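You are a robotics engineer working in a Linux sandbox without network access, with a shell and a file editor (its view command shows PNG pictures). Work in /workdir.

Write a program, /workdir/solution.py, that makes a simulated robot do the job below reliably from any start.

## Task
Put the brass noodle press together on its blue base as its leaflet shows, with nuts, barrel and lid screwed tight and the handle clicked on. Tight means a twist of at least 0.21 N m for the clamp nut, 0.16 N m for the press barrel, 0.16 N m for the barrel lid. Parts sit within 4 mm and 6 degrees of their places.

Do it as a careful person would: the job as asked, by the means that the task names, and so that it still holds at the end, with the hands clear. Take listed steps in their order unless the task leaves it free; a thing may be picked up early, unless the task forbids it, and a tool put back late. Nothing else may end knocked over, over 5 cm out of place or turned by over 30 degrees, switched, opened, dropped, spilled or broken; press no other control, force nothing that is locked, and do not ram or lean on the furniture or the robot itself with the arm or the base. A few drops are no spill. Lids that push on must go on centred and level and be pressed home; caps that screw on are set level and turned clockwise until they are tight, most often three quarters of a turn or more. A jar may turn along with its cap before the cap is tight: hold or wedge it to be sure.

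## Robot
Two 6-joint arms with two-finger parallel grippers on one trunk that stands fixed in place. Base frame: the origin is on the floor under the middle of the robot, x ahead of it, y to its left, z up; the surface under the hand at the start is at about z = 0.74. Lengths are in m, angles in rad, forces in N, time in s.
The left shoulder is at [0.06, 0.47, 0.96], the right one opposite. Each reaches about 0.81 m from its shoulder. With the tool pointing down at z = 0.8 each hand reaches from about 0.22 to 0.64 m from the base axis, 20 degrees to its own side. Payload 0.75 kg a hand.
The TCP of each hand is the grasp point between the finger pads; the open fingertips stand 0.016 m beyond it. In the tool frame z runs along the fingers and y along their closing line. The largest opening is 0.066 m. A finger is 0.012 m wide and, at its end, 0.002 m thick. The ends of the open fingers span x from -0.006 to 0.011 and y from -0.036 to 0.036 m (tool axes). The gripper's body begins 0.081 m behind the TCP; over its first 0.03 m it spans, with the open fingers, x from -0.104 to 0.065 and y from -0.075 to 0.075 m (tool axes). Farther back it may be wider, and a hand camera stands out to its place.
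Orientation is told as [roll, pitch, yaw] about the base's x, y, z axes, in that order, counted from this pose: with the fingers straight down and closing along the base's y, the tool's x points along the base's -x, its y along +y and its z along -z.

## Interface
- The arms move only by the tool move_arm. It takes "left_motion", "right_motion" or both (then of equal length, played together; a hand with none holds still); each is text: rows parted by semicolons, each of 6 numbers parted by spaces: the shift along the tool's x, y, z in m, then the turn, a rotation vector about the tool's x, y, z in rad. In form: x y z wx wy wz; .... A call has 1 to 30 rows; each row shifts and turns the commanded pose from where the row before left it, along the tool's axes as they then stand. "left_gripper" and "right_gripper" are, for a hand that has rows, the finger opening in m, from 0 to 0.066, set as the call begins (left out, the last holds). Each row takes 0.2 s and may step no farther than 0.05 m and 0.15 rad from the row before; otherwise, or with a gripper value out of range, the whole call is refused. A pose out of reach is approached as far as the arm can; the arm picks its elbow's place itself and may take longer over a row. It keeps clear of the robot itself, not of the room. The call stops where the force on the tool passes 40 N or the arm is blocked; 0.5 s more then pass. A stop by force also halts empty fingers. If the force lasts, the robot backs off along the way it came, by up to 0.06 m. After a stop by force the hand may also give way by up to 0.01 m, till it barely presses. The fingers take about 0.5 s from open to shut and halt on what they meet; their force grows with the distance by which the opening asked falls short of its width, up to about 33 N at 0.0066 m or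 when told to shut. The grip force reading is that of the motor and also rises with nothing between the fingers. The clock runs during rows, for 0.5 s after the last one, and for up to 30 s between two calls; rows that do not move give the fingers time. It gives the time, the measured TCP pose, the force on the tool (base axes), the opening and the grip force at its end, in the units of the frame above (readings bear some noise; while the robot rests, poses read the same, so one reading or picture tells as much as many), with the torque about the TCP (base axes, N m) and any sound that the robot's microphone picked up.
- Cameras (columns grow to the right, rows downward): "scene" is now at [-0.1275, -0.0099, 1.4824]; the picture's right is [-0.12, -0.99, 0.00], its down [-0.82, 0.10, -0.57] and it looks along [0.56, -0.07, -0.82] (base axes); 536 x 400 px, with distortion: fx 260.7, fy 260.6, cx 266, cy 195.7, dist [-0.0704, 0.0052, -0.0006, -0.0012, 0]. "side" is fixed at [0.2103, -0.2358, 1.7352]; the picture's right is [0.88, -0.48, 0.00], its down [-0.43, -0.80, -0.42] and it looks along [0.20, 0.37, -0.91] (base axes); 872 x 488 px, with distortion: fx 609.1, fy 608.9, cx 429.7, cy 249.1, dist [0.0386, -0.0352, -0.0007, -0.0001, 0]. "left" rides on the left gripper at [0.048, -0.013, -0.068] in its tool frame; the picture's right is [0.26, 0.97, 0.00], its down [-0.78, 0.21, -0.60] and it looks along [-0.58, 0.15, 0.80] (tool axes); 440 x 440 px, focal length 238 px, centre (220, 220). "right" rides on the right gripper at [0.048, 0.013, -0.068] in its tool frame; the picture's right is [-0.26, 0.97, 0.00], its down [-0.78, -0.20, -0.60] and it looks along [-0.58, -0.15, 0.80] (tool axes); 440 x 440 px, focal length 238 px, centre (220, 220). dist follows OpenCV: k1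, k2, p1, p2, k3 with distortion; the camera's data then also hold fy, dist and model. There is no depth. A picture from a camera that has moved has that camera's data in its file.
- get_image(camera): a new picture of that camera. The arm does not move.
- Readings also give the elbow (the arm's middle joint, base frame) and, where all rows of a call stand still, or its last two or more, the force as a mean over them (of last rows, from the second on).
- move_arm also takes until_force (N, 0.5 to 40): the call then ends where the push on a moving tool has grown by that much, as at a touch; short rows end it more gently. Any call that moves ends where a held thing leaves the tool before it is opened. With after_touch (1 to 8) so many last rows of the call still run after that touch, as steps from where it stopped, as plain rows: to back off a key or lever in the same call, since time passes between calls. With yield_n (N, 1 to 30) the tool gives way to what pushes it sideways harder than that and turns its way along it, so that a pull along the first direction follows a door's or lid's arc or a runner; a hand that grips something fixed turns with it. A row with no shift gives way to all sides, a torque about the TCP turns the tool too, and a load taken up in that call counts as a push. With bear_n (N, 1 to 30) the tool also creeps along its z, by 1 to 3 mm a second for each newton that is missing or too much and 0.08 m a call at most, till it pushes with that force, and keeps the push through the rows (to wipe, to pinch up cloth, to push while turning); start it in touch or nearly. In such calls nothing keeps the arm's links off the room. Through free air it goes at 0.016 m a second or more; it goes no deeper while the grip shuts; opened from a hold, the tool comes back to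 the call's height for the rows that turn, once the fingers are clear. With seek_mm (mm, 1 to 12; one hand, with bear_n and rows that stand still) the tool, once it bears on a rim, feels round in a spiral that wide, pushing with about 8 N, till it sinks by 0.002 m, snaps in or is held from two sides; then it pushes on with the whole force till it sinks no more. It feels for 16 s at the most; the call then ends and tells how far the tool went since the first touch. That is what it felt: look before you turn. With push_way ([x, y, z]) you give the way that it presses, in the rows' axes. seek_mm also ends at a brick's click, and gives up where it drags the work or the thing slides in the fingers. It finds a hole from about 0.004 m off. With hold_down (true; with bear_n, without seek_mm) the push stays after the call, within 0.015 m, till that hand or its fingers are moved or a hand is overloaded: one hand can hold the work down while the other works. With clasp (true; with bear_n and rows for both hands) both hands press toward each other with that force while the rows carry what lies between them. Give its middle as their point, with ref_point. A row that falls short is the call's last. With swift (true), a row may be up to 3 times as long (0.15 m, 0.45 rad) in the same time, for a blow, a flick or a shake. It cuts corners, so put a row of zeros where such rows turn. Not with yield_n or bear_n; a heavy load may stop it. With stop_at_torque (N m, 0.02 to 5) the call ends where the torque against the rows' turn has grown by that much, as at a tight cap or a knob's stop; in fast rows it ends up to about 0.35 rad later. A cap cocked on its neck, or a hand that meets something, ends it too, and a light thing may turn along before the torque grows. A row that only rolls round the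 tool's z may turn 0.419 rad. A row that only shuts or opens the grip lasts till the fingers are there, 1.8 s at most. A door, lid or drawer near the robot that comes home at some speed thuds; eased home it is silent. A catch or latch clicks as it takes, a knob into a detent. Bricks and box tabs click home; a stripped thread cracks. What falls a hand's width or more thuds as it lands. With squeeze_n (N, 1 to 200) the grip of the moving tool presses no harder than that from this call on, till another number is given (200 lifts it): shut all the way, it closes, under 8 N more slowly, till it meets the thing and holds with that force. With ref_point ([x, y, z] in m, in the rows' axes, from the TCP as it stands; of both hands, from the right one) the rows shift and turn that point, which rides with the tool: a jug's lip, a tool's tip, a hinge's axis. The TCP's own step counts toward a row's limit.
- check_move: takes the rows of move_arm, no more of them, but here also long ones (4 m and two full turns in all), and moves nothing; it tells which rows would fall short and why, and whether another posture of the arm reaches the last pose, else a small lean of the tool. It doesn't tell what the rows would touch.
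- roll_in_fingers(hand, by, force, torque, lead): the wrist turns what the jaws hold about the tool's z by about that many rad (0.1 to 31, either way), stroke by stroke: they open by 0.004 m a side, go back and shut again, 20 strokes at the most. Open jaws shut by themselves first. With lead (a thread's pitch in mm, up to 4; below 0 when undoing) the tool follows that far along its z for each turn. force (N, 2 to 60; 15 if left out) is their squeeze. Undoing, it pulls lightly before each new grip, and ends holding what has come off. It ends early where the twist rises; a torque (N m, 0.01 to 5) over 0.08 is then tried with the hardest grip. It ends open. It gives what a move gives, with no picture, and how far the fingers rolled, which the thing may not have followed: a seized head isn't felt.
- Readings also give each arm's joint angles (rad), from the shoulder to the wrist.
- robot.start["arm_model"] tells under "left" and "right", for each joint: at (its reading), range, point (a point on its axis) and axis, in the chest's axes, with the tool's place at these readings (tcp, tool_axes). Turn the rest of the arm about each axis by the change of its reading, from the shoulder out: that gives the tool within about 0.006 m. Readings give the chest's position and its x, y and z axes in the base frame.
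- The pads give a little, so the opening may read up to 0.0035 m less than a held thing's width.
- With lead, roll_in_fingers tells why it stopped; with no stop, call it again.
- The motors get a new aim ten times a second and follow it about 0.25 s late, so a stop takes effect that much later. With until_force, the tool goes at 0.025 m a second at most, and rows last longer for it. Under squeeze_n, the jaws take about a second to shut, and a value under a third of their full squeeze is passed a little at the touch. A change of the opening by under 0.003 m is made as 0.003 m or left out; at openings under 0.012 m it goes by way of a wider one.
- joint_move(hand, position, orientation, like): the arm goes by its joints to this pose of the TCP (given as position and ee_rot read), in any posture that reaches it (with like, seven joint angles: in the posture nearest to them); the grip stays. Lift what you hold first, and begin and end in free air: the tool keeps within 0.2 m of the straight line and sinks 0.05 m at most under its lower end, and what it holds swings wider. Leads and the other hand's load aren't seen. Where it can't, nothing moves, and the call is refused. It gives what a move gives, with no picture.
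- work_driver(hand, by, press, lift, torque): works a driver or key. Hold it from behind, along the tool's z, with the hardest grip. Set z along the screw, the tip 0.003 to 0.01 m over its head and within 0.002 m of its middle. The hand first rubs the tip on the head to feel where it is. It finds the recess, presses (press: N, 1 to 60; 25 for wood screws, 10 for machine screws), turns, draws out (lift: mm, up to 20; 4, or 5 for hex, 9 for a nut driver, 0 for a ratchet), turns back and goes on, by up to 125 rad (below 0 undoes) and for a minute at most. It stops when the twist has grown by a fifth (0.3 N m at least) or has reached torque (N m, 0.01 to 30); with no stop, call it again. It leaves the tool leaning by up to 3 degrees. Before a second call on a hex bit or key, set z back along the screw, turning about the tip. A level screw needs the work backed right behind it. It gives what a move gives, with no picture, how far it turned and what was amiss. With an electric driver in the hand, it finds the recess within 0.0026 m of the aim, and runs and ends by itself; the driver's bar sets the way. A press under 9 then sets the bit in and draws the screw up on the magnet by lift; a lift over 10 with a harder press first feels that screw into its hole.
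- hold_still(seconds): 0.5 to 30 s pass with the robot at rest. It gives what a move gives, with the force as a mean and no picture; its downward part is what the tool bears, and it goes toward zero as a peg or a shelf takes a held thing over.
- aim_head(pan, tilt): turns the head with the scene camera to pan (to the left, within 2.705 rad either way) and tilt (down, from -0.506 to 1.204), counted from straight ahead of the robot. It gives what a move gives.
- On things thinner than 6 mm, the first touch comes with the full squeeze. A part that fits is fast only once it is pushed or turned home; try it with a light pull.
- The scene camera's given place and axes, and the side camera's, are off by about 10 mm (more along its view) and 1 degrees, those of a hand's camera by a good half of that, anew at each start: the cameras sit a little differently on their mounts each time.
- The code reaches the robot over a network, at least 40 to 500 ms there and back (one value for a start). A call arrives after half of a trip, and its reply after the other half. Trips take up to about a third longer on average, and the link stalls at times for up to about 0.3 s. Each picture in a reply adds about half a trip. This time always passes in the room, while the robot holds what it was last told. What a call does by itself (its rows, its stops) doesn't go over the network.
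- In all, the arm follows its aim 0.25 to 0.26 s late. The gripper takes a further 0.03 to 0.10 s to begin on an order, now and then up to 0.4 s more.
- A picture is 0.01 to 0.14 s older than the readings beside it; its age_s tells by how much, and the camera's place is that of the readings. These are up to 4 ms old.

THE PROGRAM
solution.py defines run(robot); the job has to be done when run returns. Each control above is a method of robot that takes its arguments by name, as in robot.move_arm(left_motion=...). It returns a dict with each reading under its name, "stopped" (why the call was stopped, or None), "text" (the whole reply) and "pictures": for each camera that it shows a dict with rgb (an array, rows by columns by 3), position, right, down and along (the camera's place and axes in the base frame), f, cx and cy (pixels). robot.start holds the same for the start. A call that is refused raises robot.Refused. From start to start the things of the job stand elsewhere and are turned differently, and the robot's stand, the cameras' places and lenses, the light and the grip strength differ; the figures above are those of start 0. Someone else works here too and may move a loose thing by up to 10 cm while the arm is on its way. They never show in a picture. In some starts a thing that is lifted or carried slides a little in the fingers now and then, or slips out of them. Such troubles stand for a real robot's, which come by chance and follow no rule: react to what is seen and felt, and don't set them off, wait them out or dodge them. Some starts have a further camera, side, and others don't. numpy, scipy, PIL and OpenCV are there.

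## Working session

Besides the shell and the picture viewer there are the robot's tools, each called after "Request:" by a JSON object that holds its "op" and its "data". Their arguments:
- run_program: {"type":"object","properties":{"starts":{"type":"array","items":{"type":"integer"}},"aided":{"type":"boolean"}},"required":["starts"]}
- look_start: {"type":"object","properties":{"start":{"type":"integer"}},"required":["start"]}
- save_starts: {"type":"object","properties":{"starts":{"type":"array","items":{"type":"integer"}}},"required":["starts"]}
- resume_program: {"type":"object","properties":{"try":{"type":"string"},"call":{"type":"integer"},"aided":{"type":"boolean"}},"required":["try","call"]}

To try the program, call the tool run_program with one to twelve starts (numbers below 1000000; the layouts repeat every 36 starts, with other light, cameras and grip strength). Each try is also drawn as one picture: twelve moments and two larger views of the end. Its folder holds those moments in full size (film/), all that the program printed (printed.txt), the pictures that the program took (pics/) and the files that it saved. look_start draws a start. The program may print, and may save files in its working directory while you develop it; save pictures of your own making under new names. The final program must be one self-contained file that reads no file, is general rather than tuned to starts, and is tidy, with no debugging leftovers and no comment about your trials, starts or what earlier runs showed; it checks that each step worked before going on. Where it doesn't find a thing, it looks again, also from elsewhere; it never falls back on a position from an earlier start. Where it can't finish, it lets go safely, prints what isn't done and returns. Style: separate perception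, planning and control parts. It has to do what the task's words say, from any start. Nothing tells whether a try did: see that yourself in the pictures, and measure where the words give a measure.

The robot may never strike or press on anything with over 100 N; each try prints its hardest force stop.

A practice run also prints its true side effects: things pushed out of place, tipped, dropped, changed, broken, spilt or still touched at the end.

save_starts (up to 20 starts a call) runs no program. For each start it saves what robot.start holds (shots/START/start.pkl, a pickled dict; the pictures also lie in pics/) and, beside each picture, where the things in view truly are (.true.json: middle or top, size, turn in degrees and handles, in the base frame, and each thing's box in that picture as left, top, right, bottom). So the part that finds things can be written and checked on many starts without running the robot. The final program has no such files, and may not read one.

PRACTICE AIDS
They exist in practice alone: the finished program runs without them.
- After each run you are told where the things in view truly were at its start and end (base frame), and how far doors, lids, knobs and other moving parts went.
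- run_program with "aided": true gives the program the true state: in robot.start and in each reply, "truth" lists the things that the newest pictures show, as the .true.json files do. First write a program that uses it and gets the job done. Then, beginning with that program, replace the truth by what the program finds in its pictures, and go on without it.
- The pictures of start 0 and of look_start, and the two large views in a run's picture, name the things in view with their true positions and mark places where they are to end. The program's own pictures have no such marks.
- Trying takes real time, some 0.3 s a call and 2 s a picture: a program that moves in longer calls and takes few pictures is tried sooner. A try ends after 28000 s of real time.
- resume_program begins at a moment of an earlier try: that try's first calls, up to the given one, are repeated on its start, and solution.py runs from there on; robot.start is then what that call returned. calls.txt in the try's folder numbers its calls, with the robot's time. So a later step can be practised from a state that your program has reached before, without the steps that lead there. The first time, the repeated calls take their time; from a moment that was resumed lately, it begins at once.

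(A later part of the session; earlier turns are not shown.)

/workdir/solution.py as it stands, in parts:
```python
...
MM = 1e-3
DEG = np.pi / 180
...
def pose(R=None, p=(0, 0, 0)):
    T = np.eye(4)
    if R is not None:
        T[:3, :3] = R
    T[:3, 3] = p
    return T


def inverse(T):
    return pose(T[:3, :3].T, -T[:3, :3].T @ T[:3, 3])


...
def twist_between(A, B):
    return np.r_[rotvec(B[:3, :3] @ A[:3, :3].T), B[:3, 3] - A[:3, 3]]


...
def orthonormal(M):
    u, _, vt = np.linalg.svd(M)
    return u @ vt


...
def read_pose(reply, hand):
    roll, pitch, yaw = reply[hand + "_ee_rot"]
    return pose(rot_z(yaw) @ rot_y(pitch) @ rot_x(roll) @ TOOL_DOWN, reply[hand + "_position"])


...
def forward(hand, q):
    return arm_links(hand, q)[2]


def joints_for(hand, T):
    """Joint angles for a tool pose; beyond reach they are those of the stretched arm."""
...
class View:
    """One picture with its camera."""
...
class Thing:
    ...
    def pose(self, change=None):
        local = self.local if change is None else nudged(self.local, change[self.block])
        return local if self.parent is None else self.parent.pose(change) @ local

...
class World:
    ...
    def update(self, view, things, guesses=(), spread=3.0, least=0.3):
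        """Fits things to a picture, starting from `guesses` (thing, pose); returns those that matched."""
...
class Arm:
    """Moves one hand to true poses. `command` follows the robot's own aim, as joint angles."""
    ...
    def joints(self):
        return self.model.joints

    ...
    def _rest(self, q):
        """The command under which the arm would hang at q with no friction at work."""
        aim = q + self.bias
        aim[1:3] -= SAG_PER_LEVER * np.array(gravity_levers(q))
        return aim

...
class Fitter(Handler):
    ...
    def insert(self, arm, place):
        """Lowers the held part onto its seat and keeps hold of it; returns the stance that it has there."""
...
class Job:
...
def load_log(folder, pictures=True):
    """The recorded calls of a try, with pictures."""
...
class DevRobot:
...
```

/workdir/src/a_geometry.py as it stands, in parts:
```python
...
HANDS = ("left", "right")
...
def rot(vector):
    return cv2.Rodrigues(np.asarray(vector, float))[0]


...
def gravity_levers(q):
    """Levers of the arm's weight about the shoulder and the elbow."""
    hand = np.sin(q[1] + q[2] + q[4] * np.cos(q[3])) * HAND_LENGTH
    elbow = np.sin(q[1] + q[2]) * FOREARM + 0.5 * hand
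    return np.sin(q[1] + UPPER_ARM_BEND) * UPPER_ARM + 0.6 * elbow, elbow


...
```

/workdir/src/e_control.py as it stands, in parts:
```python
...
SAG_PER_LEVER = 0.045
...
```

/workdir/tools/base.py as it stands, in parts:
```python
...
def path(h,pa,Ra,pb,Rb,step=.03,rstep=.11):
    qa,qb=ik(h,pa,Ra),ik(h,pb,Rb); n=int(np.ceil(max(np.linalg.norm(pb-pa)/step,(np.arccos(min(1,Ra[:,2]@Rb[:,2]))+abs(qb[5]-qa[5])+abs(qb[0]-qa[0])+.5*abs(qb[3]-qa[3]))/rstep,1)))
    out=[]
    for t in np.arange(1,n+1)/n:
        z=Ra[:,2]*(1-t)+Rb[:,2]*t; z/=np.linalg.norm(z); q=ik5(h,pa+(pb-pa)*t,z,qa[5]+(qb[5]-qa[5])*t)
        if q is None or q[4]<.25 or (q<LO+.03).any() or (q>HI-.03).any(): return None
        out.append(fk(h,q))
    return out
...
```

```bash
cd /workdir && cat > v/t1.py <<'EOF'
import sys; sys.path.insert(0,'/workdir')
from solution import *
for run in ('016_start16',):
    start,calls=load_log('runs/'+run,False)
    last=start; out=[]
    for i,(n,kw,r) in enumerate(calls):
        if n=='get_image':
            h=kw['camera']
            if h =='left':
                p=r['pictures'][h]; C=pose(orthonormal(np.c_[p['right'],p['down'],p['along']]),p['position'])
                m=inverse(read_pose(last,h))@C
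                m0=inverse(read_pose(start,h))@View(start['pictures'][h]).camera
                d=twist_between(m0,m)
                print(i+1,(d[:3]/DEG).round(2),(d[3:]/MM).round(2),'world',(read_pose(last,h)[:3,:3]@d[3:]/MM).round(2),last['left_position'], 'dq',(joints_for(h,read_pose(last,h))-np.delete(last['left_joint angles'],2)).round(3))
        else: last=r
print(calls[5][2]['text']); print(calls[4][2]['text'])
EOF
python3 v/t1.py
```

```text
6 [0.01 0.04 0.16] [ 0.05 -1.05  0.69] world [-0.87 -0.59 -0.69] [0.3491, 0.0765, 0.9578] dq [ 0.    -0.002  0.001 -0.002  0.001  0.002]
8 [0.06 0.03 0.05] [-0.46 -1.41  0.33] world [-1.5  -0.   -0.22] [0.3622, 0.0815, 0.9612] dq [ 0.    -0.001 -0.001  0.001  0.001 -0.001]
10 [ 0.04 -0.   -0.12] [0.13 0.03 0.31] world [-0.16  0.02 -0.3 ] [0.334, 0.0616, 0.961] dq [ 0.    -0.002 -0.    -0.001 -0.     0.001]
12 [0.02 0.06 0.04] [0.1  0.25 0.26] world [-0.1   0.26 -0.25] [0.285, 0.1617, 0.9587] dq [ 0.001 -0.001  0.001 -0.001  0.001  0.001]
14 [0.03 0.03 0.15] [-0.15 -0.94  0.24] world [-0.94 -0.24 -0.17] [0.3007, 0.1828, 0.9602] dq [-0.    -0.002 -0.     0.001  0.001  0.002]
16 [-0.04  0.02  0.02] [-0.06  0.16  0.2 ] world [-0.01  0.16 -0.2 ] [0.4589, 0.1839, 0.9633] dq [-0.    -0.002  0.    -0.    -0.001  0.001]
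37 [0.05 0.03 0.05] [0.04 0.06 0.62] world [-0.05  0.06 -0.62] [0.4707, 0.2471, 0.8035] dq [ 0.001 -0.003  0.002  0.    -0.     0.002]
43 [-0.02  0.03  0.12] [ 0.2  -0.39  0.09] world [-0.36 -0.25 -0.06] [0.4664, 0.2454, 0.7929] dq [-0.001 -0.001  0.002  0.001  0.     0.001]
46 [0.09 0.06 0.  ] [-0.23  0.35  0.28] world [-0.08  0.4  -0.29] [0.3992, 0.0197, 0.8103] dq [-0.001 -0.001  0.002  0.     0.001  0.001]
50 [0.02 0.02 0.04] [-0.46  0.57  0.06] world [-0.05  0.73  0.04] [0.4047, 0.0244, 0.7864] dq [ 0.    -0.002  0.001 -0.002  0.001  0.001]
65 [0.08 0.06 0.03] [-0.84  0.52  0.09] world [0.27 0.95 0.05] [0.403, 0.0245, 0.7879] dq [ 0.001 -0.001  0.    -0.002  0.003  0.003]
67 [ 0.11 -0.01  0.09] [ 0.12 -0.39  0.56] world [-0.29 -0.31 -0.55] [0.455, 0.1907, 0.7818] dq [ 0.    -0.003  0.002 -0.001 -0.     0.003]
73 [0.   0.12 0.02] [-0.06 -0.6  -0.06] world [-0.31 -0.51  0.07] [0.4591, 0.1782, 0.7974] dq [ 0.001 -0.003  0.004  0.001 -0.003 -0.   ]
75 [ 0.07  0.13 -0.01] [-0.08 -0.6   0.18] world [-0.3  -0.53 -0.15] [0.4506, 0.1774, 0.8077] dq [ 0.    -0.003  0.003 -0.002 -0.002 -0.001]
83 [-0.02  0.06  0.08] [ 0.01 -0.44  0.03] world [-0.28 -0.35 -0.01] [0.4489, 0.1777, 0.7964] dq [-0.001 -0.003  0.001  0.001 -0.    -0.001]
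85 [0.06 0.02 0.02] [-0.38  0.46  0.03] world [-0.03  0.6  -0.02] [0.4022, 0.0179, 0.8059] dq [-0.    -0.003  0.002 -0.001  0.     0.   ]
89 [ 0.04  0.01 -0.01] [-0.35  0.2   0.37] world [ 0.11  0.39 -0.37] [0.3995, 0.0214, 0.789] dq [ 0.001 -0.004  0.004 -0.     0.001 -0.001]
99 [0.13 0.02 0.03] [-0.54  0.42 -0.49] world [0.15 0.66 0.5 ] [0.3998, 0.0202, 0.8018] dq [ 0.001 -0.001  0.    -0.001  0.002  0.001]
102 [-0.01 -0.01  0.11] [-0.34 -1.63  0.77] world [-1.66  0.15 -0.77] [0.2563, 0.2181, 0.7954] dq [-0.    -0.001 -0.001  0.002  0.001  0.001]
110 [0.16 0.07 0.  ] [-0.24 -1.01  0.08] world [-1.03 -0.1  -0.12] [0.2568, 0.223, 0.7851] dq [ 0.    -0.002  0.003 -0.001 -0.002  0.   ]
113 [ 0.07 -0.06  0.01] [-0.74  0.31  0.2 ] world [-0.35  0.59 -0.46] [0.4337, -0.0112, 0.8909] dq [-0.    -0.003  0.004  0.    -0.     0.   ]
117 [ 0.08 -0.1   0.04] [-1.01  0.31  0.36] world [-0.4   0.76 -0.71] [0.4354, -0.0152, 0.8713] dq [ 0.    -0.002  0.002  0.001  0.001  0.001]
126 [ 0.07 -0.   -0.03] [-1.09  0.16 -0.02] world [-0.24  1.   -0.4 ] [0.4362, -0.0145, 0.8602] dq [-0.    -0.002  0.    -0.001  0.002  0.001]
258 [0.08 0.04 0.04] [-0.82 -1.08  0.67] world [-1.38 -0.22 -0.57] [0.3239, 0.0159, 0.7971] dq [-0.001 -0.003  0.003  0.002 -0.     0.001]
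266 [0.07 0.08 0.02] [-0.54 -1.16  0.56] world [-1.31  0.06 -0.47] [0.3193, 0.0147, 0.8004] dq [-0.001 -0.003  0.002  0.001 -0.001 -0.001]
271 [0.09 0.14 0.09] [-0.86 -1.17 -0.1 ] world [-1.42 -0.24  0.21] [0.3169, 0.0136, 0.7846] dq [-0.001 -0.003  0.004  0.001 -0.002  0.001]
274 [ 0.02 -0.04  0.11] [-1.27  0.02  0.57] world [-0.54  1.14 -0.58] [0.4266, 0.059, 0.8903] dq [ 0.001 -0.    -0.001 -0.002  0.002  0.003]
278 [ 0.1  -0.11  0.01] [-1.38  0.03  0.32] world [-0.58  1.25 -0.29] [0.4282, 0.0614, 0.8727] dq [-0.    -0.002  0.002  0.    -0.001 -0.   ]
294 [ 0.08 -0.01  0.07] [-1.56 -0.34  0.07] world [-1.24  1.    0.02] [0.4285, 0.0568, 0.8861] dq [-0.001 -0.002  0.001  0.     0.002  0.002]
297 [ 0.06 -0.08 -0.03] [-1.19 -0.12  0.51] world [-0.36  1.14 -0.51] [0.4275, 0.059, 0.8851] dq [-0.    -0.003  0.004  0.    -0.    -0.001]
311 [ 0.1  -0.    0.02] [-1.3   0.17  0.45] world [-0.68  1.14 -0.4 ] [0.4289, 0.0617, 0.8629] dq [-0.001 -0.001  0.001 -0.     0.003  0.001]
322 [ 0.01 -0.07 -0.  ] [-1.45  0.24  0.12] world [-0.78  1.25 -0.07] [0.4307, 0.0613, 0.8582] dq [ 0.    -0.002  0.001 -0.001 -0.     0.002]
333 [ 0.08 -0.11 -0.12] [-1.76  0.4   0.33] world [-1.06  1.48 -0.27] [0.4314, 0.0611, 0.8606] dq [ 0.    -0.001 -0.    -0.     0.002  0.001]
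344 [ 0.07  0.02 -0.02] [-1.54  0.4   0.11] world [-0.95  1.28 -0.05] [0.4295, 0.0603, 0.8626] dq [-0.    -0.001 -0.001 -0.001  0.003  0.001]
355 [ 0.03 -0.08  0.03] [-1.16  0.41  0.15] world [-0.83  0.92 -0.08] [0.4281, 0.0613, 0.8535] dq [ 0.    -0.002  0.003 -0.001 -0.001  0.001]
364 [ 0.08  0.   -0.07] [-1.46  0.21  0.3 ] world [-0.78  1.27 -0.23] [0.4276, 0.0619, 0.8535] dq [ 0.    -0.    -0.001 -0.001  0.003  0.001]
373 [-0.04 -0.14 -0.06] [-1.75  0.2   0.12] world [-0.86  1.54 -0.08] [0.4294, 0.0597, 0.8573] dq [ 0.    -0.001  0.002 -0.001  0.001  0.002]
taken
time_s: 18.4
left_position: [0.3491, 0.0765, 0.9578]
left_ee_rot: [0.0, 0.004, -0.928]
left_contact_force: [-7.2, 10.2, -2.0]
left_torque: [0.07, 0.07, -0.08]
left_width: 0.0659
left_grip_force: 0.1
left_joint angles: [0.937, 0.482, 0.0, 1.225, 0.002, 1.438, 0.007]
left_elbow: [0.174, 0.3158, 1.1979]
right_position: [0.2782, -0.4382, 1.1476]
right_ee_rot: [0.0, -0.136, 0.15]
right_contact_force: [3.2, 1.6, 3.4]
right_torque: [-0.04, -0.05, -0.14]
right_width: 0.0659
right_grip_force: 0.1
right_joint angles: [0.143, -0.499, 0.0, 1.752, 0.002, 1.752, -0.007]
right_elbow: [-0.03, -0.4829, 1.252]
left joints allow a turn about the tool's z of: [2.967, -2.967]
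chest position: [-0.0, -0.0002, 0.96]
chest axes: [[1.0, 0.0, 0.0], [0.0, 1.0, 0.0], [0.0, 0.0, 1.0]]
head pan, tilt: [0.0, 0.848]
```

```bash
cd /workdir && cat > v/t2.py <<'EOF'
import sys,runpy; 
import importlib.util
folder=sys.argv[1]; a,b=int(sys.argv[2]),int(sys.argv[3])
spec=importlib.util.spec_from_file_location('S',folder+'/solution.py'); S=importlib.util.module_from_spec(spec); spec.loader.exec_module(S)
globals().update(vars(S))
r=DevRobot(None,folder); job=Job(r)
f0=Arm.follow
def f(self,path,free=True,**k):
    q0=self.joints.copy(); b0=self.bias.copy(); c0=self.command.copy()
    out=f0(self,path,free,**k)
    if r.n>=a:
        print(r.n,len(path),'want',((path[-1]-q0)*1e3).round(1),'dcmd',((self.command-c0)*1e3).round(1),'got',((self.joints-q0)*1e3).round(1),'slack',((self.command-self._rest(self.joints)+self.bias)*1e3).round(1),'bias',(self.bias*1e3).round(1),flush=True)
    if r.n>=b: raise SystemExit
    return out
Arm.follow=f
job.run()
EOF
time python3 v/t2.py runs/016_start16 253 290
```

```text
Once more, since the dish does not go onto its seat.replay mismatch at call 67: get_image was move_arm

real	0m26.328s
user	0m33.820s
sys	0m0.324s
```

```bash
cd /workdir && cat > v/t3.py <<'EOF'
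import sys
import importlib.util
folder=sys.argv[1]
spec=importlib.util.spec_from_file_location('S',folder+'/solution.py'); S=importlib.util.module_from_spec(spec); spec.loader.exec_module(S)
globals().update(vars(S))
r=DevRobot(None,folder); 
g=DevRobot.__getattr__
def ga(self,name):
    c=g(self,name)
    def call(**kw):
        n,k,_=self.queue[0]
        if k!=kw:
            print(self.n+1,n,name); print(str(k)[:300]); print(str(kw)[:300]); raise SystemExit
        return c(**kw)
    return call
DevRobot.__getattr__=ga
job=Job(r)
job.run()
EOF
python3 v/t3.py runs/016_start16; OPENBLAS_NUM_THREADS=1 OMP_NUM_THREADS=1 python3 v/t3.py runs/016_start16
```

```text
20 move_arm move_arm
{'right_motion': '0.00095 -0.00641 0.00011 0.00319 0.00676 -0.11925; 0.00022 -0.00214 0.00011 0.00296 0.00214 -0.12235; 0.00049 -0.00209 0.00012 0.00267 0.00250 -0.12234; 0.00075 -0.00201 0.00012 0.00232 0.00282 -0.12233; 0.00100 -0.00190 0.00013 0.00195 0.00310 -0.12232; 0.00123 -0.00176 0.00013 0.
{'right_motion': '0.00095 -0.00641 0.00011 0.00319 0.00676 -0.11925; 0.00022 -0.00214 0.00011 0.00296 0.00214 -0.12235; 0.00049 -0.00209 0.00012 0.00267 0.00250 -0.12234; 0.00075 -0.00201 0.00012 0.00233 0.00282 -0.12233; 0.00100 -0.00190 0.00013 0.00195 0.00310 -0.12232; 0.00123 -0.00176 0.00013 0.
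Once more, since the dish does not go onto its seat.
Once more, since the right hand was stopped.
Once more, since the right hand was stopped.
Once more, since the right hand was stopped.
Once more, since the fingers came down on something at the nut 2.
Once more, since the fingers came down on something at the barrel.
Once more, since the fingers came down on something at the barrel.
Once more, since the right hand was stopped.
Once more, since the barrel slipped out of the fingers.
Once more, since the blue base is not to be seen.
Once more, since the blue base is not to be seen.
Once more, since the blue base is not to be seen.
Once more, since the blue base is not to be seen.
Once more, since the blue base is not to be seen.
Given up, since the blue base is not to be seen. Not done: barrel, plunger, lid, handle.
```

```bash
cd /workdir && cat > tools/rp.py <<'EOF'
"""Replay helper: from rp import *; S=load(folder) gives that try's own program as a module."""
import os,sys
os.environ['OPENBLAS_NUM_THREADS']='1'; os.environ['OMP_NUM_THREADS']='1'
import importlib.util
def load(folder,into=None):
    spec=importlib.util.spec_from_file_location('S',folder+'/solution.py'); S=importlib.util.module_from_spec(spec); spec.loader.exec_module(S)
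    if into is not None: into.update({k:v for k,v in vars(S).items() if not k.startswith('__')})
    return S
EOF
cat > v/t2.py <<'EOF'
import sys; sys.path.insert(0,'tools'); from rp import *
folder=sys.argv[1]; a,b=int(sys.argv[2]),int(sys.argv[3]); S=load(folder,globals())
r=DevRobot(None,folder); job=Job(r)
f0=Arm.follow
def f(self,path,free=True,**k):
    q0=self.joints.copy(); b0=self.bias.copy(); c0=self.command.copy()
    out=f0(self,path,free,**k)
    if r.n>=a:
        g=lambda v:' '.join('%6.1f'%x for x in np.clip(v*1e3,-999,999))
        print(r.n,'%2d'%len(path),'want',g(path[-1]-q0),'| miss',g(self.joints-path[-1]),'| slack',g(self.command-self._rest(self.joints)+self.bias),'| bias',g(self.bias)[:20],'|dz %.1f'%((forward(self.name,self.joints)-forward(self.name,path[-1]))[2,3]*1e3),flush=True)
    if r.n>=b: raise SystemExit
    return out
Arm.follow=f
job.run()
EOF
time python3 v/t2.py runs/016_start16 253 310
```

```text
Once more, since the dish does not go onto its seat.
Once more, since the right hand was stopped.
Once more, since the right hand was stopped.
Once more, since the right hand was stopped.
253  3 want    0.0  -40.6  -49.0    0.7   89.6   -2.5 | miss    0.0   13.1  -14.7    0.3    6.7   -0.2 | slack   -1.0  -21.5   -0.6    0.4  -11.0    5.4 | bias   -1.0  -13.0    7.4 |dz -2.5
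255 35 want -639.6 -999.0  569.4   26.1  414.6  999.0 | miss   -9.7    3.2  -16.8    0.3   -3.9  -14.5 | slack    4.4  -24.7   32.2    1.7   -7.1   29.9 | bias    8.7  -16.2   24.2 |dz 4.7
257 40 want  875.3  999.0 -584.8   59.5 -555.0 -999.0 | miss  -12.7    4.3   -8.7    6.1    6.1  -16.1 | slack    3.1    1.1   16.4    3.0   -1.9   -0.0 | bias   -1.2   -7.4    8.4 |dz 0.2
259  1 want   11.2   -9.7   19.0   -5.1  -12.6   14.8 | miss   -7.3    9.9   -3.6    0.4    2.9    0.5 | slack   10.4  -25.8   19.9   -1.4   -4.8    9.5 | bias    6.1  -17.3   11.9 |dz -4.2
260  1 want    7.3   -9.9    3.6   -0.4   -2.9   -0.5 | miss    4.7    8.2    0.3   -3.8   -0.6    5.1 | slack    5.7  -34.0   19.5    3.7   -4.2   -2.7 | bias    1.4  -25.5   11.5 |dz -4.4
261  5 want   -4.6   50.3    8.2    3.8  -66.5   -5.2 | miss    1.7  -13.6   -3.4   -3.1    6.6    5.3 | slack   -4.6   -3.4   23.1    6.8  -10.8   -8.0 | bias   -0.3  -11.9   15.1 |dz 8.0
Once more, since the fingers came down on something at the nut 2.
264  3 want    0.0  -59.0  -13.1   -1.8   72.0    4.4 | miss    0.3    8.1    6.6    0.3  -11.2    2.5 | slack   -0.6  -28.5    0.4    2.9    5.4   -0.5 | bias   -0.3  -20.0    8.4 |dz -6.1
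265  1 want   -2.2    4.6    4.0    1.8    0.0  -11.1 | miss   -2.9   -6.7    0.8    6.5    0.2   -7.6 | slack   -1.7   -4.8   15.7    0.3    2.7   -2.9 | bias    2.6  -13.3    7.7 |dz 3.4
267  6 want    3.6   65.6    7.3   -6.7  -67.4    7.9 | miss   -3.6   -2.9    1.1   -4.5    3.2   -3.2 | slack   10.5   -1.9   10.1    0.8   -2.8   10.2 | bias    6.2  -10.4    7.7 |dz 1.2
268  1 want    3.6    5.7   -1.1    4.5   -6.0    3.2 | miss    1.5    1.1   -2.7   -1.3    1.3    0.1 | slack    9.0   -3.0    3.1    6.2   -4.1   10.1 | bias    4.7  -11.5    7.7 |dz 0.1
270  3 want    0.0  -53.0   -6.5   -1.7   59.4    4.0 | miss    0.0   21.7  -14.3    2.9    9.6    5.0 | slack    4.7  -41.6   13.9   -0.4   -8.7    5.1 | bias    4.7  -33.1   21.9 |dz -7.5
273 35 want -222.6  -40.8 -273.9    2.9  284.9  999.0 | miss    4.9  -16.4   13.4    1.4  -14.2    0.5 | slack   -1.2   -8.3   16.6    0.5    0.6   -2.5 | bias    3.1  -16.8    8.6 |dz 5.1
275  4 want   -4.0   39.2  -22.0   -3.8   13.9   -1.8 | miss    3.6   -7.5    5.7   -3.8    1.2   -0.6 | slack   -4.8   -0.9   -5.1    3.4    4.4   -2.8 | bias   -0.5   -9.4    2.9 |dz 2.4
276  1 want   -3.6    8.2   -3.8    3.8   -3.9    0.6 | miss    1.6    0.8   -2.7    0.3   -0.7    3.6 | slack   -6.4   -1.7   -2.4    7.1    0.1   -1.0 | bias   -2.1  -10.2    5.6 |dz 0.3
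277  1 want   -1.6   -0.8    2.7   -0.3    0.7   -3.6 | miss   -1.1    0.2    4.8    3.7   -5.0    0.2 | slack   -5.3  -16.2    8.8    0.8    8.9   -5.1 | bias   -1.0  -10.2    0.8 |dz -1.5
279  1 want    2.0    2.5   -8.4   -5.6    8.4   -0.1 | miss   -2.0   -2.7    8.0   -0.7   -2.7    1.4 | slack    5.2    1.0  -15.2    1.5   11.6   -2.1 | bias    0.9   -7.5   -7.2 |dz -0.8
280  1 want    2.0    2.7   -8.0    0.7    2.7   -1.4 | miss   -2.5    6.2  -16.9    2.0   11.3   -0.6 | slack    7.7   -5.1    1.8    2.7    0.3   -4.5 | bias    3.4  -13.6    9.8 |dz 1.6
281  1 want    2.5   -6.2   16.9   -2.0  -11.3    0.6 | miss   -1.1    4.7   10.3    0.9  -10.8    1.5 | slack    8.8  -26.8    7.4    0.7    6.2    0.9 | bias    4.5  -18.3   -0.6 |dz -5.6
282  1 want    1.1   -4.7  -10.3   -0.9   10.8   -1.5 | miss   -0.6    0.1    5.3    1.3    2.7   -4.1 | slack    9.1  -26.9  -13.9   -0.1    8.5   -1.0 | bias    4.8  -18.4   -5.9 |dz -1.5
283  6 want    0.6    9.4   11.5   -3.0  -24.4    4.0 | miss   -0.1   -4.0  -15.9    0.5   11.1    2.9 | slack    5.0   -5.9   18.1    1.3   -7.6    1.0 | bias    4.8  -18.4   -5.9 |dz 6.8
284  6 want    1.4    2.5   21.5   -2.2  -10.4   -1.6 | miss    1.6   -7.4  -12.6    0.0    6.6    2.7 | slack    7.5   -2.9   -1.2    1.8    1.4    6.3 | bias    4.8  -18.4   -5.9 |dz 7.7
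285  6 want   -4.3   14.2   -0.2    0.1   -0.5   -5.3 | miss    2.7   -4.9  -16.9   -0.9   12.7    1.5 | slack   -2.1  -21.8   19.1    2.8   -8.8   -2.5 | bias    4.8  -18.4   -5.9 |dz 7.6
286  6 want    1.3   -5.3   36.1    0.9  -21.8    2.3 | miss   -0.7   -5.1  -11.1   -0.9    4.8    0.3 | slack    9.8   -4.8   -2.7    2.8    3.6    8.7 | bias    4.8  -18.4   -5.9 |dz 6.0
287  6 want   -4.6   18.7  -14.6    0.9    7.4   -5.5 | miss    3.1   -3.4  -10.4    0.2   10.3    4.9 | slack   -2.5  -23.5   12.5    1.7   -6.8   -5.9 | bias    4.8  -18.4   -5.9 |dz 4.9
288  2 want   -0.4   -2.2   26.0   -0.3  -20.5   -2.3 | miss    0.3    0.2  -11.8    0.2    6.0    3.3 | slack    3.8  -12.1   14.0    1.5   -2.6   -1.9 | bias    4.8  -18.4   -5.9 |dz 3.3
290 51 want    6.0   -2.8   19.5   -1.1  -15.2 -999.0 | miss   -0.2    0.6  -11.3    1.4    7.6    8.8 | slack    0.8  -20.8    7.8    1.2    0.4   -9.8 | bias    4.8  -18.4   -5.9 |dz 3.0
293  2 want    0.0  -14.8  -39.5   -0.3   54.2    3.2 | miss    0.1   11.9  -29.4    0.2   17.1    7.1 | slack    4.7  -38.7   15.5    1.3   -8.6    1.9 | bias    4.8  -30.2   23.5 |dz 2.1
296 46 want   -3.0   -5.8   39.9   -4.7  -34.4  999.0 | miss    3.6  -28.0   26.1   -0.6  -18.7   -6.8 | slack    1.1    6.1    5.5    2.7    5.1   -1.3 | bias    4.8   -2.4   -2.5 |dz 7.7
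298  1 want   -2.7   26.1  -49.2   -1.0   44.1    5.2 | miss    2.8    7.5  -10.2   -0.2    9.0   -0.9 | slack   -2.3   -1.3   -0.3    0.5    1.1    9.5 | bias    2.0   -9.8    7.7 |dz -1.1
299  1 want   -2.8   -7.5   10.2    0.2   -9.0    0.9 | miss    0.9    8.5  -11.7   -1.7    5.4    3.1 | slack   -3.2  -26.8   27.4    4.0   -9.2    5.0 | bias    1.1  -18.3   19.4 |dz -1.3
300  3 want   -0.9    5.2   51.5    1.7  -58.9   -2.9 | miss    0.6   -6.3    7.9    2.0   -8.0    2.7 | slack   -1.3   -3.5   19.5    1.7   -1.3   -3.1 | bias    1.1  -12.0   11.5 |dz 1.1
301  1 want   -0.6    7.5   -5.2   -2.0    4.0   -2.6 | miss    0.7   -4.7    4.4   -2.1   -1.0    1.5 | slack   -1.7    1.2   -0.9    2.1    4.7   -4.7 | bias    1.1   -7.3    7.1 |dz 1.3
302  1 want   -0.7    4.7   -4.4    2.1    1.0   -1.5 | miss    0.7    6.1   -6.8    0.0    7.6    1.7 | slack   -2.1   -4.9    5.9    6.1   -3.4   -6.4 | bias    1.1  -13.4   13.9 |dz -1.4
303  1 want   -0.7   -6.1    6.8   -0.0   -7.6   -1.7 | miss    0.3    4.3    7.5    0.6   -6.5   -2.5 | slack   -1.6  -26.2   14.3    3.5    3.1   -3.9 | bias    1.1  -17.7    6.3 |dz -4.6
306 51 want    4.1    3.9  -10.7    0.3   11.1 -999.0 | miss    0.1   -0.4    7.4   -1.3   -9.3    7.4 | slack   -3.2  -25.8    6.9    5.4   12.5  -11.3 | bias    1.1  -17.7    6.3 |dz -2.0
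310 52 want   -4.6   -3.0  -13.6    0.0    9.6  999.0 | miss   -3.0   -2.0    8.8    2.4   -0.6   -3.8 | slack    8.3  -24.2    5.5    1.7    3.8    9.9 | bias    4.0  -15.7   -2.5 |dz -1.4
real	1m1.648s
user	1m1.815s
sys	0m0.458s
```

```bash
cd /workdir && cat > v/t4.py <<'EOF'
import sys; sys.path.insert(0,'tools'); from rp import *
S=load('runs/016_start16',globals())
import pickle
def series(folder):
    start,calls=load_log(folder,False); out={h:[] for h in HANDS}
    cmd={}; last=start
    for h in HANDS:
        q=joints_for(h,read_pose(start,h)); q[1:3]-=SAG_PER_LEVER*np.array(gravity_levers(q)); cmd[h]=forward(h,q)
    for i,(n,kw,r) in enumerate(calls):
        if n!='move_arm': continue
        h='left' if 'left_motion' in kw else 'right'
        rows=np.array([[float(v) for v in x.split()] for x in kw[h+'_motion'].split(';')])
        qs=[joints_for(h,cmd[h])]
        for row in rows:
            cmd[h]=cmd[h]@pose(rot(row[3:]),row[:3]); qs.append(joints_for(h,cmd[h]))
        q=joints_for(h,read_pose(r,h)); qr=np.delete(r[h+'_joint angles'],2); q0=joints_for(h,read_pose(last,h))
        out[h].append(dict(n=i+1,qs=np.array(qs),q=q,qr=qr,q0=q0,F=np.array(r[h+'_contact_force']),M=np.array(r[h+'_torque']),w=r[h+'_width'],stop=bool(r['stopped'] or 'out of reach' in r['text']),dt=r['time_s']-last['time_s'],grip=kw.get(h+'_gripper')))
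        if out[h][-1]['stop']:
            q=q.copy(); q[1:3]-=SAG_PER_LEVER*np.array(gravity_levers(q)); cmd[h]=forward(h,q)
        last=r
    return out
if __name__=='__main__':
    o=series('runs/016_start16')
    for d in o['left']:
        if 253<=d['n']<=312:
            J=np.array([twist_between(forward('left',d['q']),forward('left',d['q']+e))/1e-4 for e in np.eye(6)*1e-4])
            tau=J@np.r_[d['M'],d['F']]
            g=lambda v:' '.join('%6.1f'%x for x in np.clip(v*1e3,-999,999))
            print(d['n'],'%2d %4.1f'%(len(d['qs'])-1,d['dt']),'dcmd',g((d['qs'][-1]-d['qs'][0])[[1,2,4]]),'|dq',g((d['q']-d['q0'])[[1,2,4]]),'|cmd-q',g((d['qs'][-1]-d['q'])[[1,2,4]]),'| tau',tau[[1,2,4]].round(2),d['q'].round(2))
EOF
python3 v/t4.py
```

```text
256 30  6.6 dcmd  999.0 -616.1 -261.9 |dq  999.0 -608.5 -260.2 |cmd-q  -14.5  -20.8    3.1 | tau [1.17 3.87 2.81] [ 0.9   0.52  1.15  0.05  1.49 -0.88]
257 10  2.7 dcmd  296.9   40.7 -293.9 |dq  300.7   15.0 -288.7 |cmd-q  -18.4    5.0   -2.1 | tau [-1.52 -1.37 -0.44] [ 1.02  0.83  1.17  0.06  1.2  -1.06]
259  1  1.3 dcmd  -26.6   19.0  -12.6 |dq    0.2   15.4   -9.8 |cmd-q  -45.2    8.5   -4.9 | tau [-0.41 -2.73 -2.13] [ 1.03  0.83  1.18  0.06  1.19 -1.04]
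260  1  0.9 dcmd   -9.9    3.5   -2.8 |dq   -1.7    3.9   -3.4 |cmd-q  -53.4    8.1   -4.4 | tau [ 0.65 -1.83 -1.86] [ 1.04  0.82  1.19  0.05  1.19 -1.04]
261  5  1.6 dcmd   67.2    8.5  -66.5 |dq   36.7    4.8  -59.9 |cmd-q  -22.9   11.9  -11.0 | tau [-1.18 -0.88 -0.18] [ 1.04  0.86  1.19  0.05  1.13 -1.04]
262  1  0.8 dcmd   -8.5   -8.0    2.5 |dq    1.1   -2.1   -0.5 |cmd-q  -32.5    6.0   -8.0 | tau [0.66 1.85 1.21] [ 1.04  0.86  1.19  0.06  1.13 -1.04]
263  3  1.2 dcmd    0.0    0.0    0.0 |dq    0.2   -0.4    0.2 |cmd-q  -32.7    6.4   -8.2 | tau [1.18 1.97 1.08] [ 1.04  0.86  1.19  0.06  1.13 -1.04]
264  3  1.2 dcmd  -66.1  -24.0   74.2 |dq  -50.9   -6.6   60.8 |cmd-q  -47.9  -11.1    5.2 | tau [ 2.01  0.55 -0.46] [ 1.04  0.81  1.18  0.06  1.19 -1.03]
265  1  2.7 dcmd   21.7   20.0   -2.4 |dq   -2.1    4.8    0.3 |cmd-q  -24.2    4.2    2.5 | tau [-1.65 -2.04 -0.95] [ 1.03  0.81  1.19  0.06  1.19 -1.05]
267  6  2.4 dcmd   65.4    3.3  -69.8 |dq   62.7    8.4  -64.2 |cmd-q  -21.5   -0.9   -3.0 | tau [0.08 1.81 1.5 ] [ 1.03  0.87  1.2   0.05  1.12 -1.05]
268  1  0.8 dcmd    5.6  -10.7   -6.0 |dq    6.8   -3.8   -4.7 |cmd-q  -22.6   -7.8   -4.4 | tau [1.53 4.08 2.68] [ 1.04  0.88  1.19  0.06  1.12 -1.04]
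269  3  1.5 dcmd    0.0    0.0    0.0 |dq    1.5   -2.8   -1.2 |cmd-q  -24.1   -4.9   -3.2 | tau [0.79 3.55 2.57] [ 1.04  0.88  1.19  0.06  1.12 -1.04]
270  3  1.2 dcmd  -68.4  -13.2   63.3 |dq  -31.3  -20.8   69.0 |cmd-q  -61.2    2.7   -8.9 | tau [ 2.61  1.36 -0.05] [ 1.04  0.85  1.17  0.06  1.19 -1.03]
272 30  7.6 dcmd  -40.5 -259.7  289.9 |dq  -70.8 -259.2  286.4 |cmd-q  -30.9    2.2   -5.4 | tau [0.99 1.92 1.43] [0.85 0.78 0.91 0.07 1.47 2.23]
273  6  1.9 dcmd   16.0    0.8  -10.1 |dq   13.6   -1.3  -15.7 |cmd-q  -28.5    4.3    0.2 | tau [-0.41  0.47  0.67] [0.82 0.79 0.91 0.07 1.46 2.77]
275  4  2.2 dcmd   39.0  -37.8   18.9 |dq   31.7  -16.3   15.1 |cmd-q  -21.1  -17.3    4.0 | tau [2.23 4.52 3.32] [0.82 0.82 0.89 0.06 1.47 2.77]
276  1  1.0 dcmd    8.2   -3.7   -8.9 |dq    9.1   -6.5   -4.6 |cmd-q  -22.0  -14.5   -0.3 | tau [2.11 4.33 3.28] [0.82 0.83 0.88 0.06 1.47 2.77]
277  1  0.8 dcmd  -15.1   18.7    4.6 |dq   -0.6    7.5   -4.3 |cmd-q  -36.5   -3.3    8.6 | tau [-1.04 -3.07 -2.56] [0.81 0.83 0.89 0.07 1.46 2.77]
279  1  1.6 dcmd   17.0  -24.4    8.4 |dq   -0.2   -0.4    5.7 |cmd-q  -19.3  -27.2   11.3 | tau [2.49 4.17 2.83] [0.81 0.83 0.89 0.06 1.47 2.77]
280  1  0.8 dcmd    2.7   -8.0    2.7 |dq    9.0  -24.9   14.0 |cmd-q  -25.6  -10.3   -0.1 | tau [2.4  4.65 3.4 ] [0.81 0.84 0.87 0.06 1.48 2.77]
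281  1  0.8 dcmd  -23.1   32.9  -16.3 |dq   -1.6   27.3  -22.2 |cmd-q  -47.2   -4.7    5.8 | tau [-0.58 -4.29 -3.98] [0.81 0.84 0.89 0.06 1.46 2.77]
282  1  1.1 dcmd   -4.7  -26.4   15.8 |dq   -4.6   -5.1   13.5 |cmd-q  -47.3  -26.0    8.1 | tau [ 1.98 -0.25 -1.29] [0.81 0.83 0.89 0.06 1.47 2.77]
283  6  1.8 dcmd   26.4   27.6  -29.5 |dq    5.4   -4.4  -13.4 |cmd-q  -26.3    6.0   -8.0 | tau [-2.06  0.2   1.4 ] [0.81 0.84 0.88 0.06 1.46 2.77]
284  6  1.8 dcmd   -1.9  -10.3    5.2 |dq   -4.9    8.9   -3.8 |cmd-q  -23.3  -13.2    1.0 | tau [2.   4.42 3.33] [0.82 0.83 0.89 0.06 1.46 2.77]
285  6  1.8 dcmd   -9.6    2.9    2.0 |dq    9.3  -17.2   12.2 |cmd-q  -42.2    6.9   -9.1 | tau [-1.44 -2.14 -1.38] [0.82 0.84 0.88 0.06 1.47 2.77]
286  6  1.8 dcmd    6.7    3.2   -4.5 |dq  -10.4   25.0  -17.0 |cmd-q  -25.0  -14.9    3.3 | tau [2.14 4.41 3.22] [0.82 0.83 0.9  0.06 1.45 2.77]
287  6  1.9 dcmd   -3.5   -9.8    7.2 |dq   15.4  -25.0   17.7 |cmd-q  -43.9    0.3   -7.1 | tau [1.04 0.91 0.35] [0.82 0.85 0.88 0.06 1.47 2.77]
288  2  1.0 dcmd    9.4   15.7  -10.2 |dq   -2.0   14.2  -14.5 |cmd-q  -32.4    1.8   -2.8 | tau [-0.22  0.68  0.7 ] [0.81 0.85 0.89 0.06 1.45 2.77]
289 30  7.8 dcmd   26.6  -78.8   29.0 |dq   46.0  -85.7   41.5 |cmd-q  -51.8    8.6  -15.4 | tau [-0.71 -2.23 -2.01] [ 0.83  0.89  0.8   0.04  1.5  -0.48]
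290 21  4.8 dcmd  -37.5   80.8  -33.5 |dq  -48.2   93.8  -49.0 |cmd-q  -41.1   -4.4    0.1 | tau [-1.17 -2.43 -1.83] [ 0.82  0.84  0.9   0.06  1.45 -2.8 ]
291  1  0.9 dcmd    2.3  -13.7    5.5 |dq    2.3   -4.6    4.3 |cmd-q  -41.1  -13.4    1.3 | tau [5.52 5.91 2.87] [ 0.82  0.85  0.89  0.06  1.45 -2.8 ]
292  3  1.4 dcmd    0.0    0.0    0.0 |dq   -1.0   -0.3   -3.7 |cmd-q  -40.1  -13.1    5.1 | tau [ 1.07  0.5  -0.04] [ 0.82  0.85  0.89  0.06  1.45 -2.8 ]
293  2  1.0 dcmd  -22.0  -52.5   57.2 |dq   -2.9  -68.9   71.3 |cmd-q  -59.2    3.3   -9.0 | tau [2.55 1.47 0.08] [ 0.82  0.84  0.82  0.06  1.52 -2.79]
295 30  8.0 dcmd  -13.2  -39.7   68.8 |dq  -30.2  -23.8   52.0 |cmd-q  -42.1  -12.6    7.8 | tau [-0.26 -2.91 -3.02] [0.82 0.81 0.8  0.06 1.57 0.96]
296 16  3.8 dcmd   24.6   95.5 -108.1 |dq   -3.5   89.7 -105.1 |cmd-q  -14.0   -6.9    4.8 | tau [-1.68 -1.51 -0.58] [0.82 0.81 0.89 0.05 1.47 2.76]
298  1  1.3 dcmd   25.9  -65.0   49.1 |dq   33.6  -59.4   53.1 |cmd-q  -21.7  -12.5    0.8 | tau [1.56 4.01 3.32] [0.82 0.84 0.83 0.05 1.52 2.77]
299  1  0.8 dcmd  -24.4   26.2  -14.0 |dq    1.1   -1.5   -3.6 |cmd-q  -47.2   15.2   -9.6 | tau [-1.14 -3.15 -2.64] [0.82 0.84 0.83 0.05 1.52 2.77]
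300  3  1.2 dcmd   22.2   51.6  -58.8 |dq   -1.1   59.4  -66.8 |cmd-q  -23.9    7.3   -1.6 | tau [-2.1  -1.58 -0.42] [0.82 0.84 0.89 0.06 1.45 2.77]
301  1  0.8 dcmd    7.5  -21.2    9.0 |dq    2.8   -0.9    3.1 |cmd-q  -19.2  -13.0    4.4 | tau [0.13 1.51 1.49] [0.82 0.85 0.89 0.05 1.45 2.77]
302  1  0.8 dcmd    4.7   -4.4    0.5 |dq   10.9  -11.2    8.6 |cmd-q  -25.4   -6.2   -3.7 | tau [1.26 3.83 3.19] [0.82 0.86 0.88 0.05 1.46 2.77]
303  1  0.8 dcmd  -23.1   22.8   -7.6 |dq   -1.9   14.3  -14.1 |cmd-q  -46.6    2.2    2.8 | tau [-1.36 -3.91 -3.19] [0.82 0.85 0.89 0.05 1.45 2.77]
304  3  1.4 dcmd    0.0    0.0    0.0 |dq   -3.4    8.2   -8.3 |cmd-q  -43.2   -6.0   11.1 | tau [-1.99 -4.72 -3.56] [0.82 0.85 0.9  0.05 1.44 2.77]
305 30  7.6 dcmd   33.9  -68.0   34.7 |dq   36.8  -68.3   34.5 |cmd-q  -46.2   -5.7   11.3 | tau [-2.43 -4.45 -3.45] [ 0.82  0.89  0.83  0.05  1.47 -0.51]
306 21  4.9 dcmd  -33.3   65.5  -31.9 |dq  -33.3   65.0  -32.8 |cmd-q  -46.2   -5.2   12.1 | tau [-2.25 -5.49 -4.27] [ 0.82  0.86  0.9   0.05  1.44 -2.8 ]
307  1  0.8 dcmd    8.1   -0.6   -6.8 |dq    0.1   -0.2    0.2 |cmd-q  -38.1   -5.6    5.1 | tau [-0.92 -2.3  -1.85] [ 0.82  0.86  0.9   0.05  1.44 -2.81]
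308  3  1.4 dcmd    0.0    0.0    0.0 |dq   -1.5    1.3    3.2 |cmd-q  -36.7   -7.0    1.9 | tau [ 0.7  -0.33 -0.75] [ 0.82  0.85  0.9   0.05  1.44 -2.8 ]
309 30  6.6 dcmd   24.4  -70.2   42.1 |dq   25.8  -78.0   44.6 |cmd-q  -38.0    0.8   -0.5 | tau [-1.99 -3.48 -2.57] [0.82 0.88 0.82 0.05 1.49 0.36]
310 22  5.0 dcmd  -37.3   65.6  -31.5 |dq  -30.9   73.2  -35.6 |cmd-q  -44.4   -6.8    3.5 | tau [-0.7  -3.89 -3.56] [0.82 0.85 0.89 0.06 1.45 2.77]
312  1  1.4 dcmd   21.1  -22.6   -2.4 |dq    2.2  -21.7    6.4 |cmd-q  -25.5   -7.7   -5.3 | tau [1.5  4.05 3.26] [0.82 0.85 0.87 0.06 1.46 2.77]
```

```bash
cd /workdir && cat > v/t5.py <<'EOF'
import sys; sys.path.insert(0,'v'); from t4 import *
import glob
rows=[]
for folder in sorted(glob.glob('runs/01[0-6]_*')):
    try: o=series(folder)
    except Exception as e: print(folder,e); continue
    for h in HANDS:
        D=[]; 
        for d in o[h]:
            if d['stop']: break
            if d['w']<0.033 or forward(h,d['q'])[2,3]<0.785: continue
            D.append(d)
        s=''
        for j in range(6):
            X=[];Y=[]
            for d in D:
                qs=d['qs'][:,j]
                # direction of the last stretch of command, at least 30 mrad long
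                k=len(qs)-1; ext=qs-qs[-1]; far=np.nonzero(np.abs(ext)>0.03)[0]
                if not len(far): continue
                seg=ext[far[-1]:]; sg=-np.sign(seg[0])
                if (seg*sg).max()>0.001: continue
                if abs(d['q'][j]-d['q0'][j])<0.004: continue
                lev=gravity_levers(d['q'])[j-1] if j in (1,2) else 0
                X.append([1,sg,lev]); Y.append(qs[-1]-d['q'][j]+SAG_PER_LEVER*lev)
                rows.append((folder,h,j,sg,lev,Y[-1],abs(ext[-2]),*d['q']))
            X=np.array(X);Y=np.array(Y)
            if len(Y)>5 and min((X[:,1]>0).sum(),(X[:,1]<0).sum())>1:
                c=np.linalg.lstsq(X[:,:2],Y,rcond=None)[0]; s+=' | %5.1f %4.1f ±%3.1f'%(c[0]*1e3,c[1]*1e3,np.std(Y-X[:,:2]@c)*1e3)
            else: s+=' |'+' '*16
        print(folder[5:],h[0],'%3d'%len(D),s)
pickle.dump(rows,open('v/fr.pkl','wb'))
EOF
python3 v/t5.py
```

```text
010_start17 l  15  |   1.8  4.6 ±1.7 |                 |                 |                 |   2.0 -0.4 ±3.2 |   3.7  7.4 ±3.4
010_start17 r   8  |  -0.2  5.9 ±1.0 |   1.3 12.8 ±3.3 |  -5.3 14.6 ±4.3 |                 |   1.5  3.6 ±3.8 |  -0.7  7.5 ±5.4
011_start21 l  23  |                 |   0.8  9.4 ±3.2 |  -7.9 10.4 ±5.8 |                 |   0.1  3.6 ±3.8 |  -3.3  8.6 ±1.8
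011_start21 r   1  |                 |                 |                 |                 |                 |                
012_start21 l  61  |                 |   1.3  9.9 ±3.4 |  -7.5 10.7 ±5.7 |                 |  -0.3  4.0 ±4.0 |  -0.1 11.9 ±5.6
012_start21 r   1  |                 |                 |                 |                 |                 |                
013_start21 l  24  |                 |   0.5  9.7 ±3.0 |  -6.5 11.8 ±7.7 |                 |  -1.1  2.4 ±5.2 |  -2.6  9.3 ±3.1
013_start21 r  71  |  -3.0  4.0 ±4.8 |                 |  -2.5 14.0 ±12.9 |                 |   9.2  3.8 ±6.5 |  -2.2  4.6 ±3.9
014_start16 l  28  |                 |  -0.7  8.0 ±7.3 |  -4.2 10.2 ±9.9 |   5.1  2.6 ±2.5 |  -0.5 -0.9 ±4.9 |  -4.4  6.0 ±5.1
014_start16 r 102  |   0.3  4.1 ±2.6 |   2.3 13.1 ±8.5 | -15.4 12.4 ±11.3 |  -2.4  2.9 ±4.3 |  11.6  5.0 ±7.9 |   1.1  7.2 ±5.7
014_start20 l  27  |  -1.3  4.4 ±2.0 |  -0.9 11.1 ±2.8 |  -1.6  9.4 ±6.0 |                 |  -1.4  1.5 ±2.8 |  -0.6  7.8 ±2.5
014_start20 r 111  |  -1.2  5.6 ±2.9 |   2.0 15.8 ±7.8 |  -9.3 10.1 ±8.8 |  -1.1  5.9 ±5.1 |   3.3  5.4 ±7.6 |  -0.8  5.9 ±3.2
014_start27 l  28  |  -0.6  5.8 ±3.0 |   0.3 11.7 ±3.6 |  -4.3 10.6 ±7.4 |                 |  -2.2  1.8 ±3.4 |  -0.7  6.8 ±2.7
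014_start27 r  75  |  -0.5  5.0 ±3.6 |  -6.8 12.8 ±6.4 |  -4.5  8.0 ±5.8 |   2.8  4.1 ±8.6 |   1.9  1.9 ±5.3 |  -0.4  7.4 ±3.9
015_start37 l  11  |  -0.2  7.2 ±4.2 |  -2.9 11.8 ±3.9 |   1.7 13.2 ±2.0 |                 |  -2.1  1.7 ±3.6 |   1.8 11.7 ±5.0
015_start37 r  10  |   1.1  4.8 ±1.7 |   0.2  8.7 ±2.6 |   1.2  9.9 ±2.1 |                 |  -4.0  2.4 ±1.5 |  -0.4  8.7 ±3.0
015_start38 l  11  |  -0.8  6.5 ±5.3 |   0.3 10.0 ±5.6 |  -1.0 11.9 ±6.1 |                 |  -1.4  0.3 ±4.8 |  -0.4  6.5 ±4.0
015_start38 r  10  |  -0.0  6.9 ±2.9 |  -2.0 11.6 ±1.0 |   4.6 12.9 ±2.8 |                 |  -5.9  2.5 ±2.5 |   0.9  8.4 ±4.7
015_start39 l  12  |   0.9  5.0 ±2.6 |  -2.8 11.6 ±3.9 |   8.1 12.5 ±5.5 |                 |  -4.7 -0.8 ±3.8 |   1.9  9.5 ±3.9
015_start39 r  10  |  -1.8  4.8 ±2.0 |  -0.8  9.6 ±4.0 |  -4.9  7.4 ±2.0 |                 |   4.7  0.6 ±2.8 |  -0.6  5.5 ±2.0
015_start41 l  11  |  -1.0  5.8 ±3.2 |  -0.8  8.5 ±4.7 |   0.2  9.5 ±6.3 |                 |  -4.2  2.7 ±4.2 |   0.4  4.7 ±3.6
015_start41 r  10  |  -1.9  5.3 ±3.2 |   0.2  8.8 ±2.6 |   5.2  7.2 ±4.5 |                 |  -2.2 -0.3 ±2.9 |  -1.9  7.4 ±4.1
015_start43 l  12  |  -0.8  7.5 ±3.4 |  -1.1  9.1 ±3.3 |  -1.7 10.4 ±4.1 |                 |   1.9  1.1 ±4.0 |  -0.3 10.3 ±3.4
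015_start43 r  10  |  -0.9  2.5 ±2.8 |   2.5 10.4 ±4.7 |  -4.8 12.2 ±5.7 |                 |   4.0  0.6 ±4.7 |   0.6  7.2 ±2.4
015_start47 l  11  |   0.1  5.4 ±4.3 |  -0.6 12.7 ±3.7 |   0.3 16.7 ±4.6 |                 |   0.2  3.4 ±3.5 |   2.7  8.2 ±3.0
015_start47 r  10  |   0.7  4.5 ±2.4 |   1.1 10.4 ±3.2 |  -6.1 11.3 ±2.0 |                 |   4.6  2.0 ±2.9 |   1.9  8.8 ±2.5
015_start50 l  11  |   0.5  5.3 ±2.8 |  -1.9 10.4 ±2.1 |   0.4  9.5 ±4.2 |                 |  -2.2  0.4 ±2.7 |  -0.6  8.6 ±2.7
015_start50 r  10  |   0.3  5.3 ±3.1 |  -1.7  9.8 ±4.9 |  -1.4 10.9 ±4.2 |                 |  -0.0  1.9 ±3.4 |  -1.3  8.4 ±4.2
015_start54 l  11  |  -0.1  5.5 ±2.8 |   0.2  9.6 ±2.7 |  -2.0 10.9 ±5.2 |                 |  -0.1 -0.9 ±4.5 |  -0.6  8.0 ±2.2
015_start54 r  10  |   1.8  3.0 ±2.0 |   1.6  9.7 ±2.1 |  -4.8 11.4 ±3.9 |                 |   1.3  2.1 ±4.3 |   4.4  6.2 ±3.3
015_start58 l  11  |  -0.2  5.6 ±1.9 |  -0.3  8.7 ±2.6 |   0.8 10.0 ±3.3 |                 |  -1.8  2.3 ±2.9 |  -0.2  7.5 ±1.0
015_start58 r  10  |   1.2  5.4 ±2.7 |  -1.3 11.4 ±2.3 |  -0.1 10.5 ±5.0 |                 |  -1.4  0.5 ±4.1 |   1.7  7.7 ±1.7
015_start60 l  11  |  -0.8  4.6 ±2.4 |  -3.9  9.8 ±5.2 |   3.8 10.7 ±5.9 |                 |  -1.8  1.5 ±4.0 |  -0.0  8.0 ±3.5
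015_start60 r  10  |  -0.0  6.0 ±2.4 |  -1.4 10.3 ±3.0 |  -1.9 10.4 ±6.1 |                 |   1.4  0.7 ±5.4 |   1.3  6.5 ±4.1
015_start62 l  11  |  -1.3  5.0 ±2.8 |  -3.2  9.7 ±3.9 |  -0.0 11.0 ±5.9 |                 |   2.3  4.1 ±3.6 |   2.9  9.0 ±3.2
015_start62 r  10  |   0.2  5.9 ±2.7 |   2.5 11.3 ±4.3 |  -3.7  8.3 ±9.3 |                 |  -2.0 -1.2 ±5.1 |   1.8  8.7 ±3.0
015_start71 l  11  |  -1.1  7.3 ±3.4 |  -2.5 10.2 ±3.0 |   1.4 12.2 ±3.5 |                 |  -1.1  0.2 ±3.9 |  -1.9  8.1 ±3.9
015_start71 r  10  |   0.8  6.7 ±1.7 |  -3.5 12.4 ±2.4 |   3.0 13.2 ±2.5 |                 |  -2.9  2.0 ±2.5 |   1.8  9.9 ±3.6
016_start16 l  72  |  -1.1  4.5 ±3.6 |  -5.7 12.3 ±5.5 |   1.7  6.5 ±8.1 |   3.7  1.4 ±2.3 |   1.4  0.9 ±4.0 |   0.3  7.1 ±4.2
016_start16 r  14  |   1.6  4.5 ±2.5 |  -0.4  8.2 ±2.4 |   2.4  5.7 ±4.5 |                 |  -2.5  3.9 ±2.2 |   2.2  7.8 ±4.2
016_start20 l  32  |  -1.2  4.5 ±2.5 |   0.0 11.4 ±2.8 |   2.0 11.6 ±6.9 |   2.9 -0.2 ±2.4 |  -3.4  1.2 ±4.0 |  -0.1  7.6 ±4.3
016_start20 r  14  |  -0.8  5.9 ±2.9 |   0.4 10.2 ±3.1 |  -2.7 12.5 ±3.9 |                 |   1.9  0.4 ±2.8 |   2.1  7.9 ±2.6
016_start21 l  75  |   0.9  6.0 ±3.0 |  -4.8 11.8 ±6.2 |  -0.3  8.6 ±5.9 |   2.9  1.9 ±1.6 |   1.5  2.7 ±4.7 |   1.8  5.3 ±4.1
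016_start21 r  10  |  -0.1  3.7 ±0.7 |   1.8  9.6 ±2.3 |  -3.0  5.7 ±5.3 |                 |   1.3 -0.8 ±2.2 |   2.0  7.5 ±2.4
```

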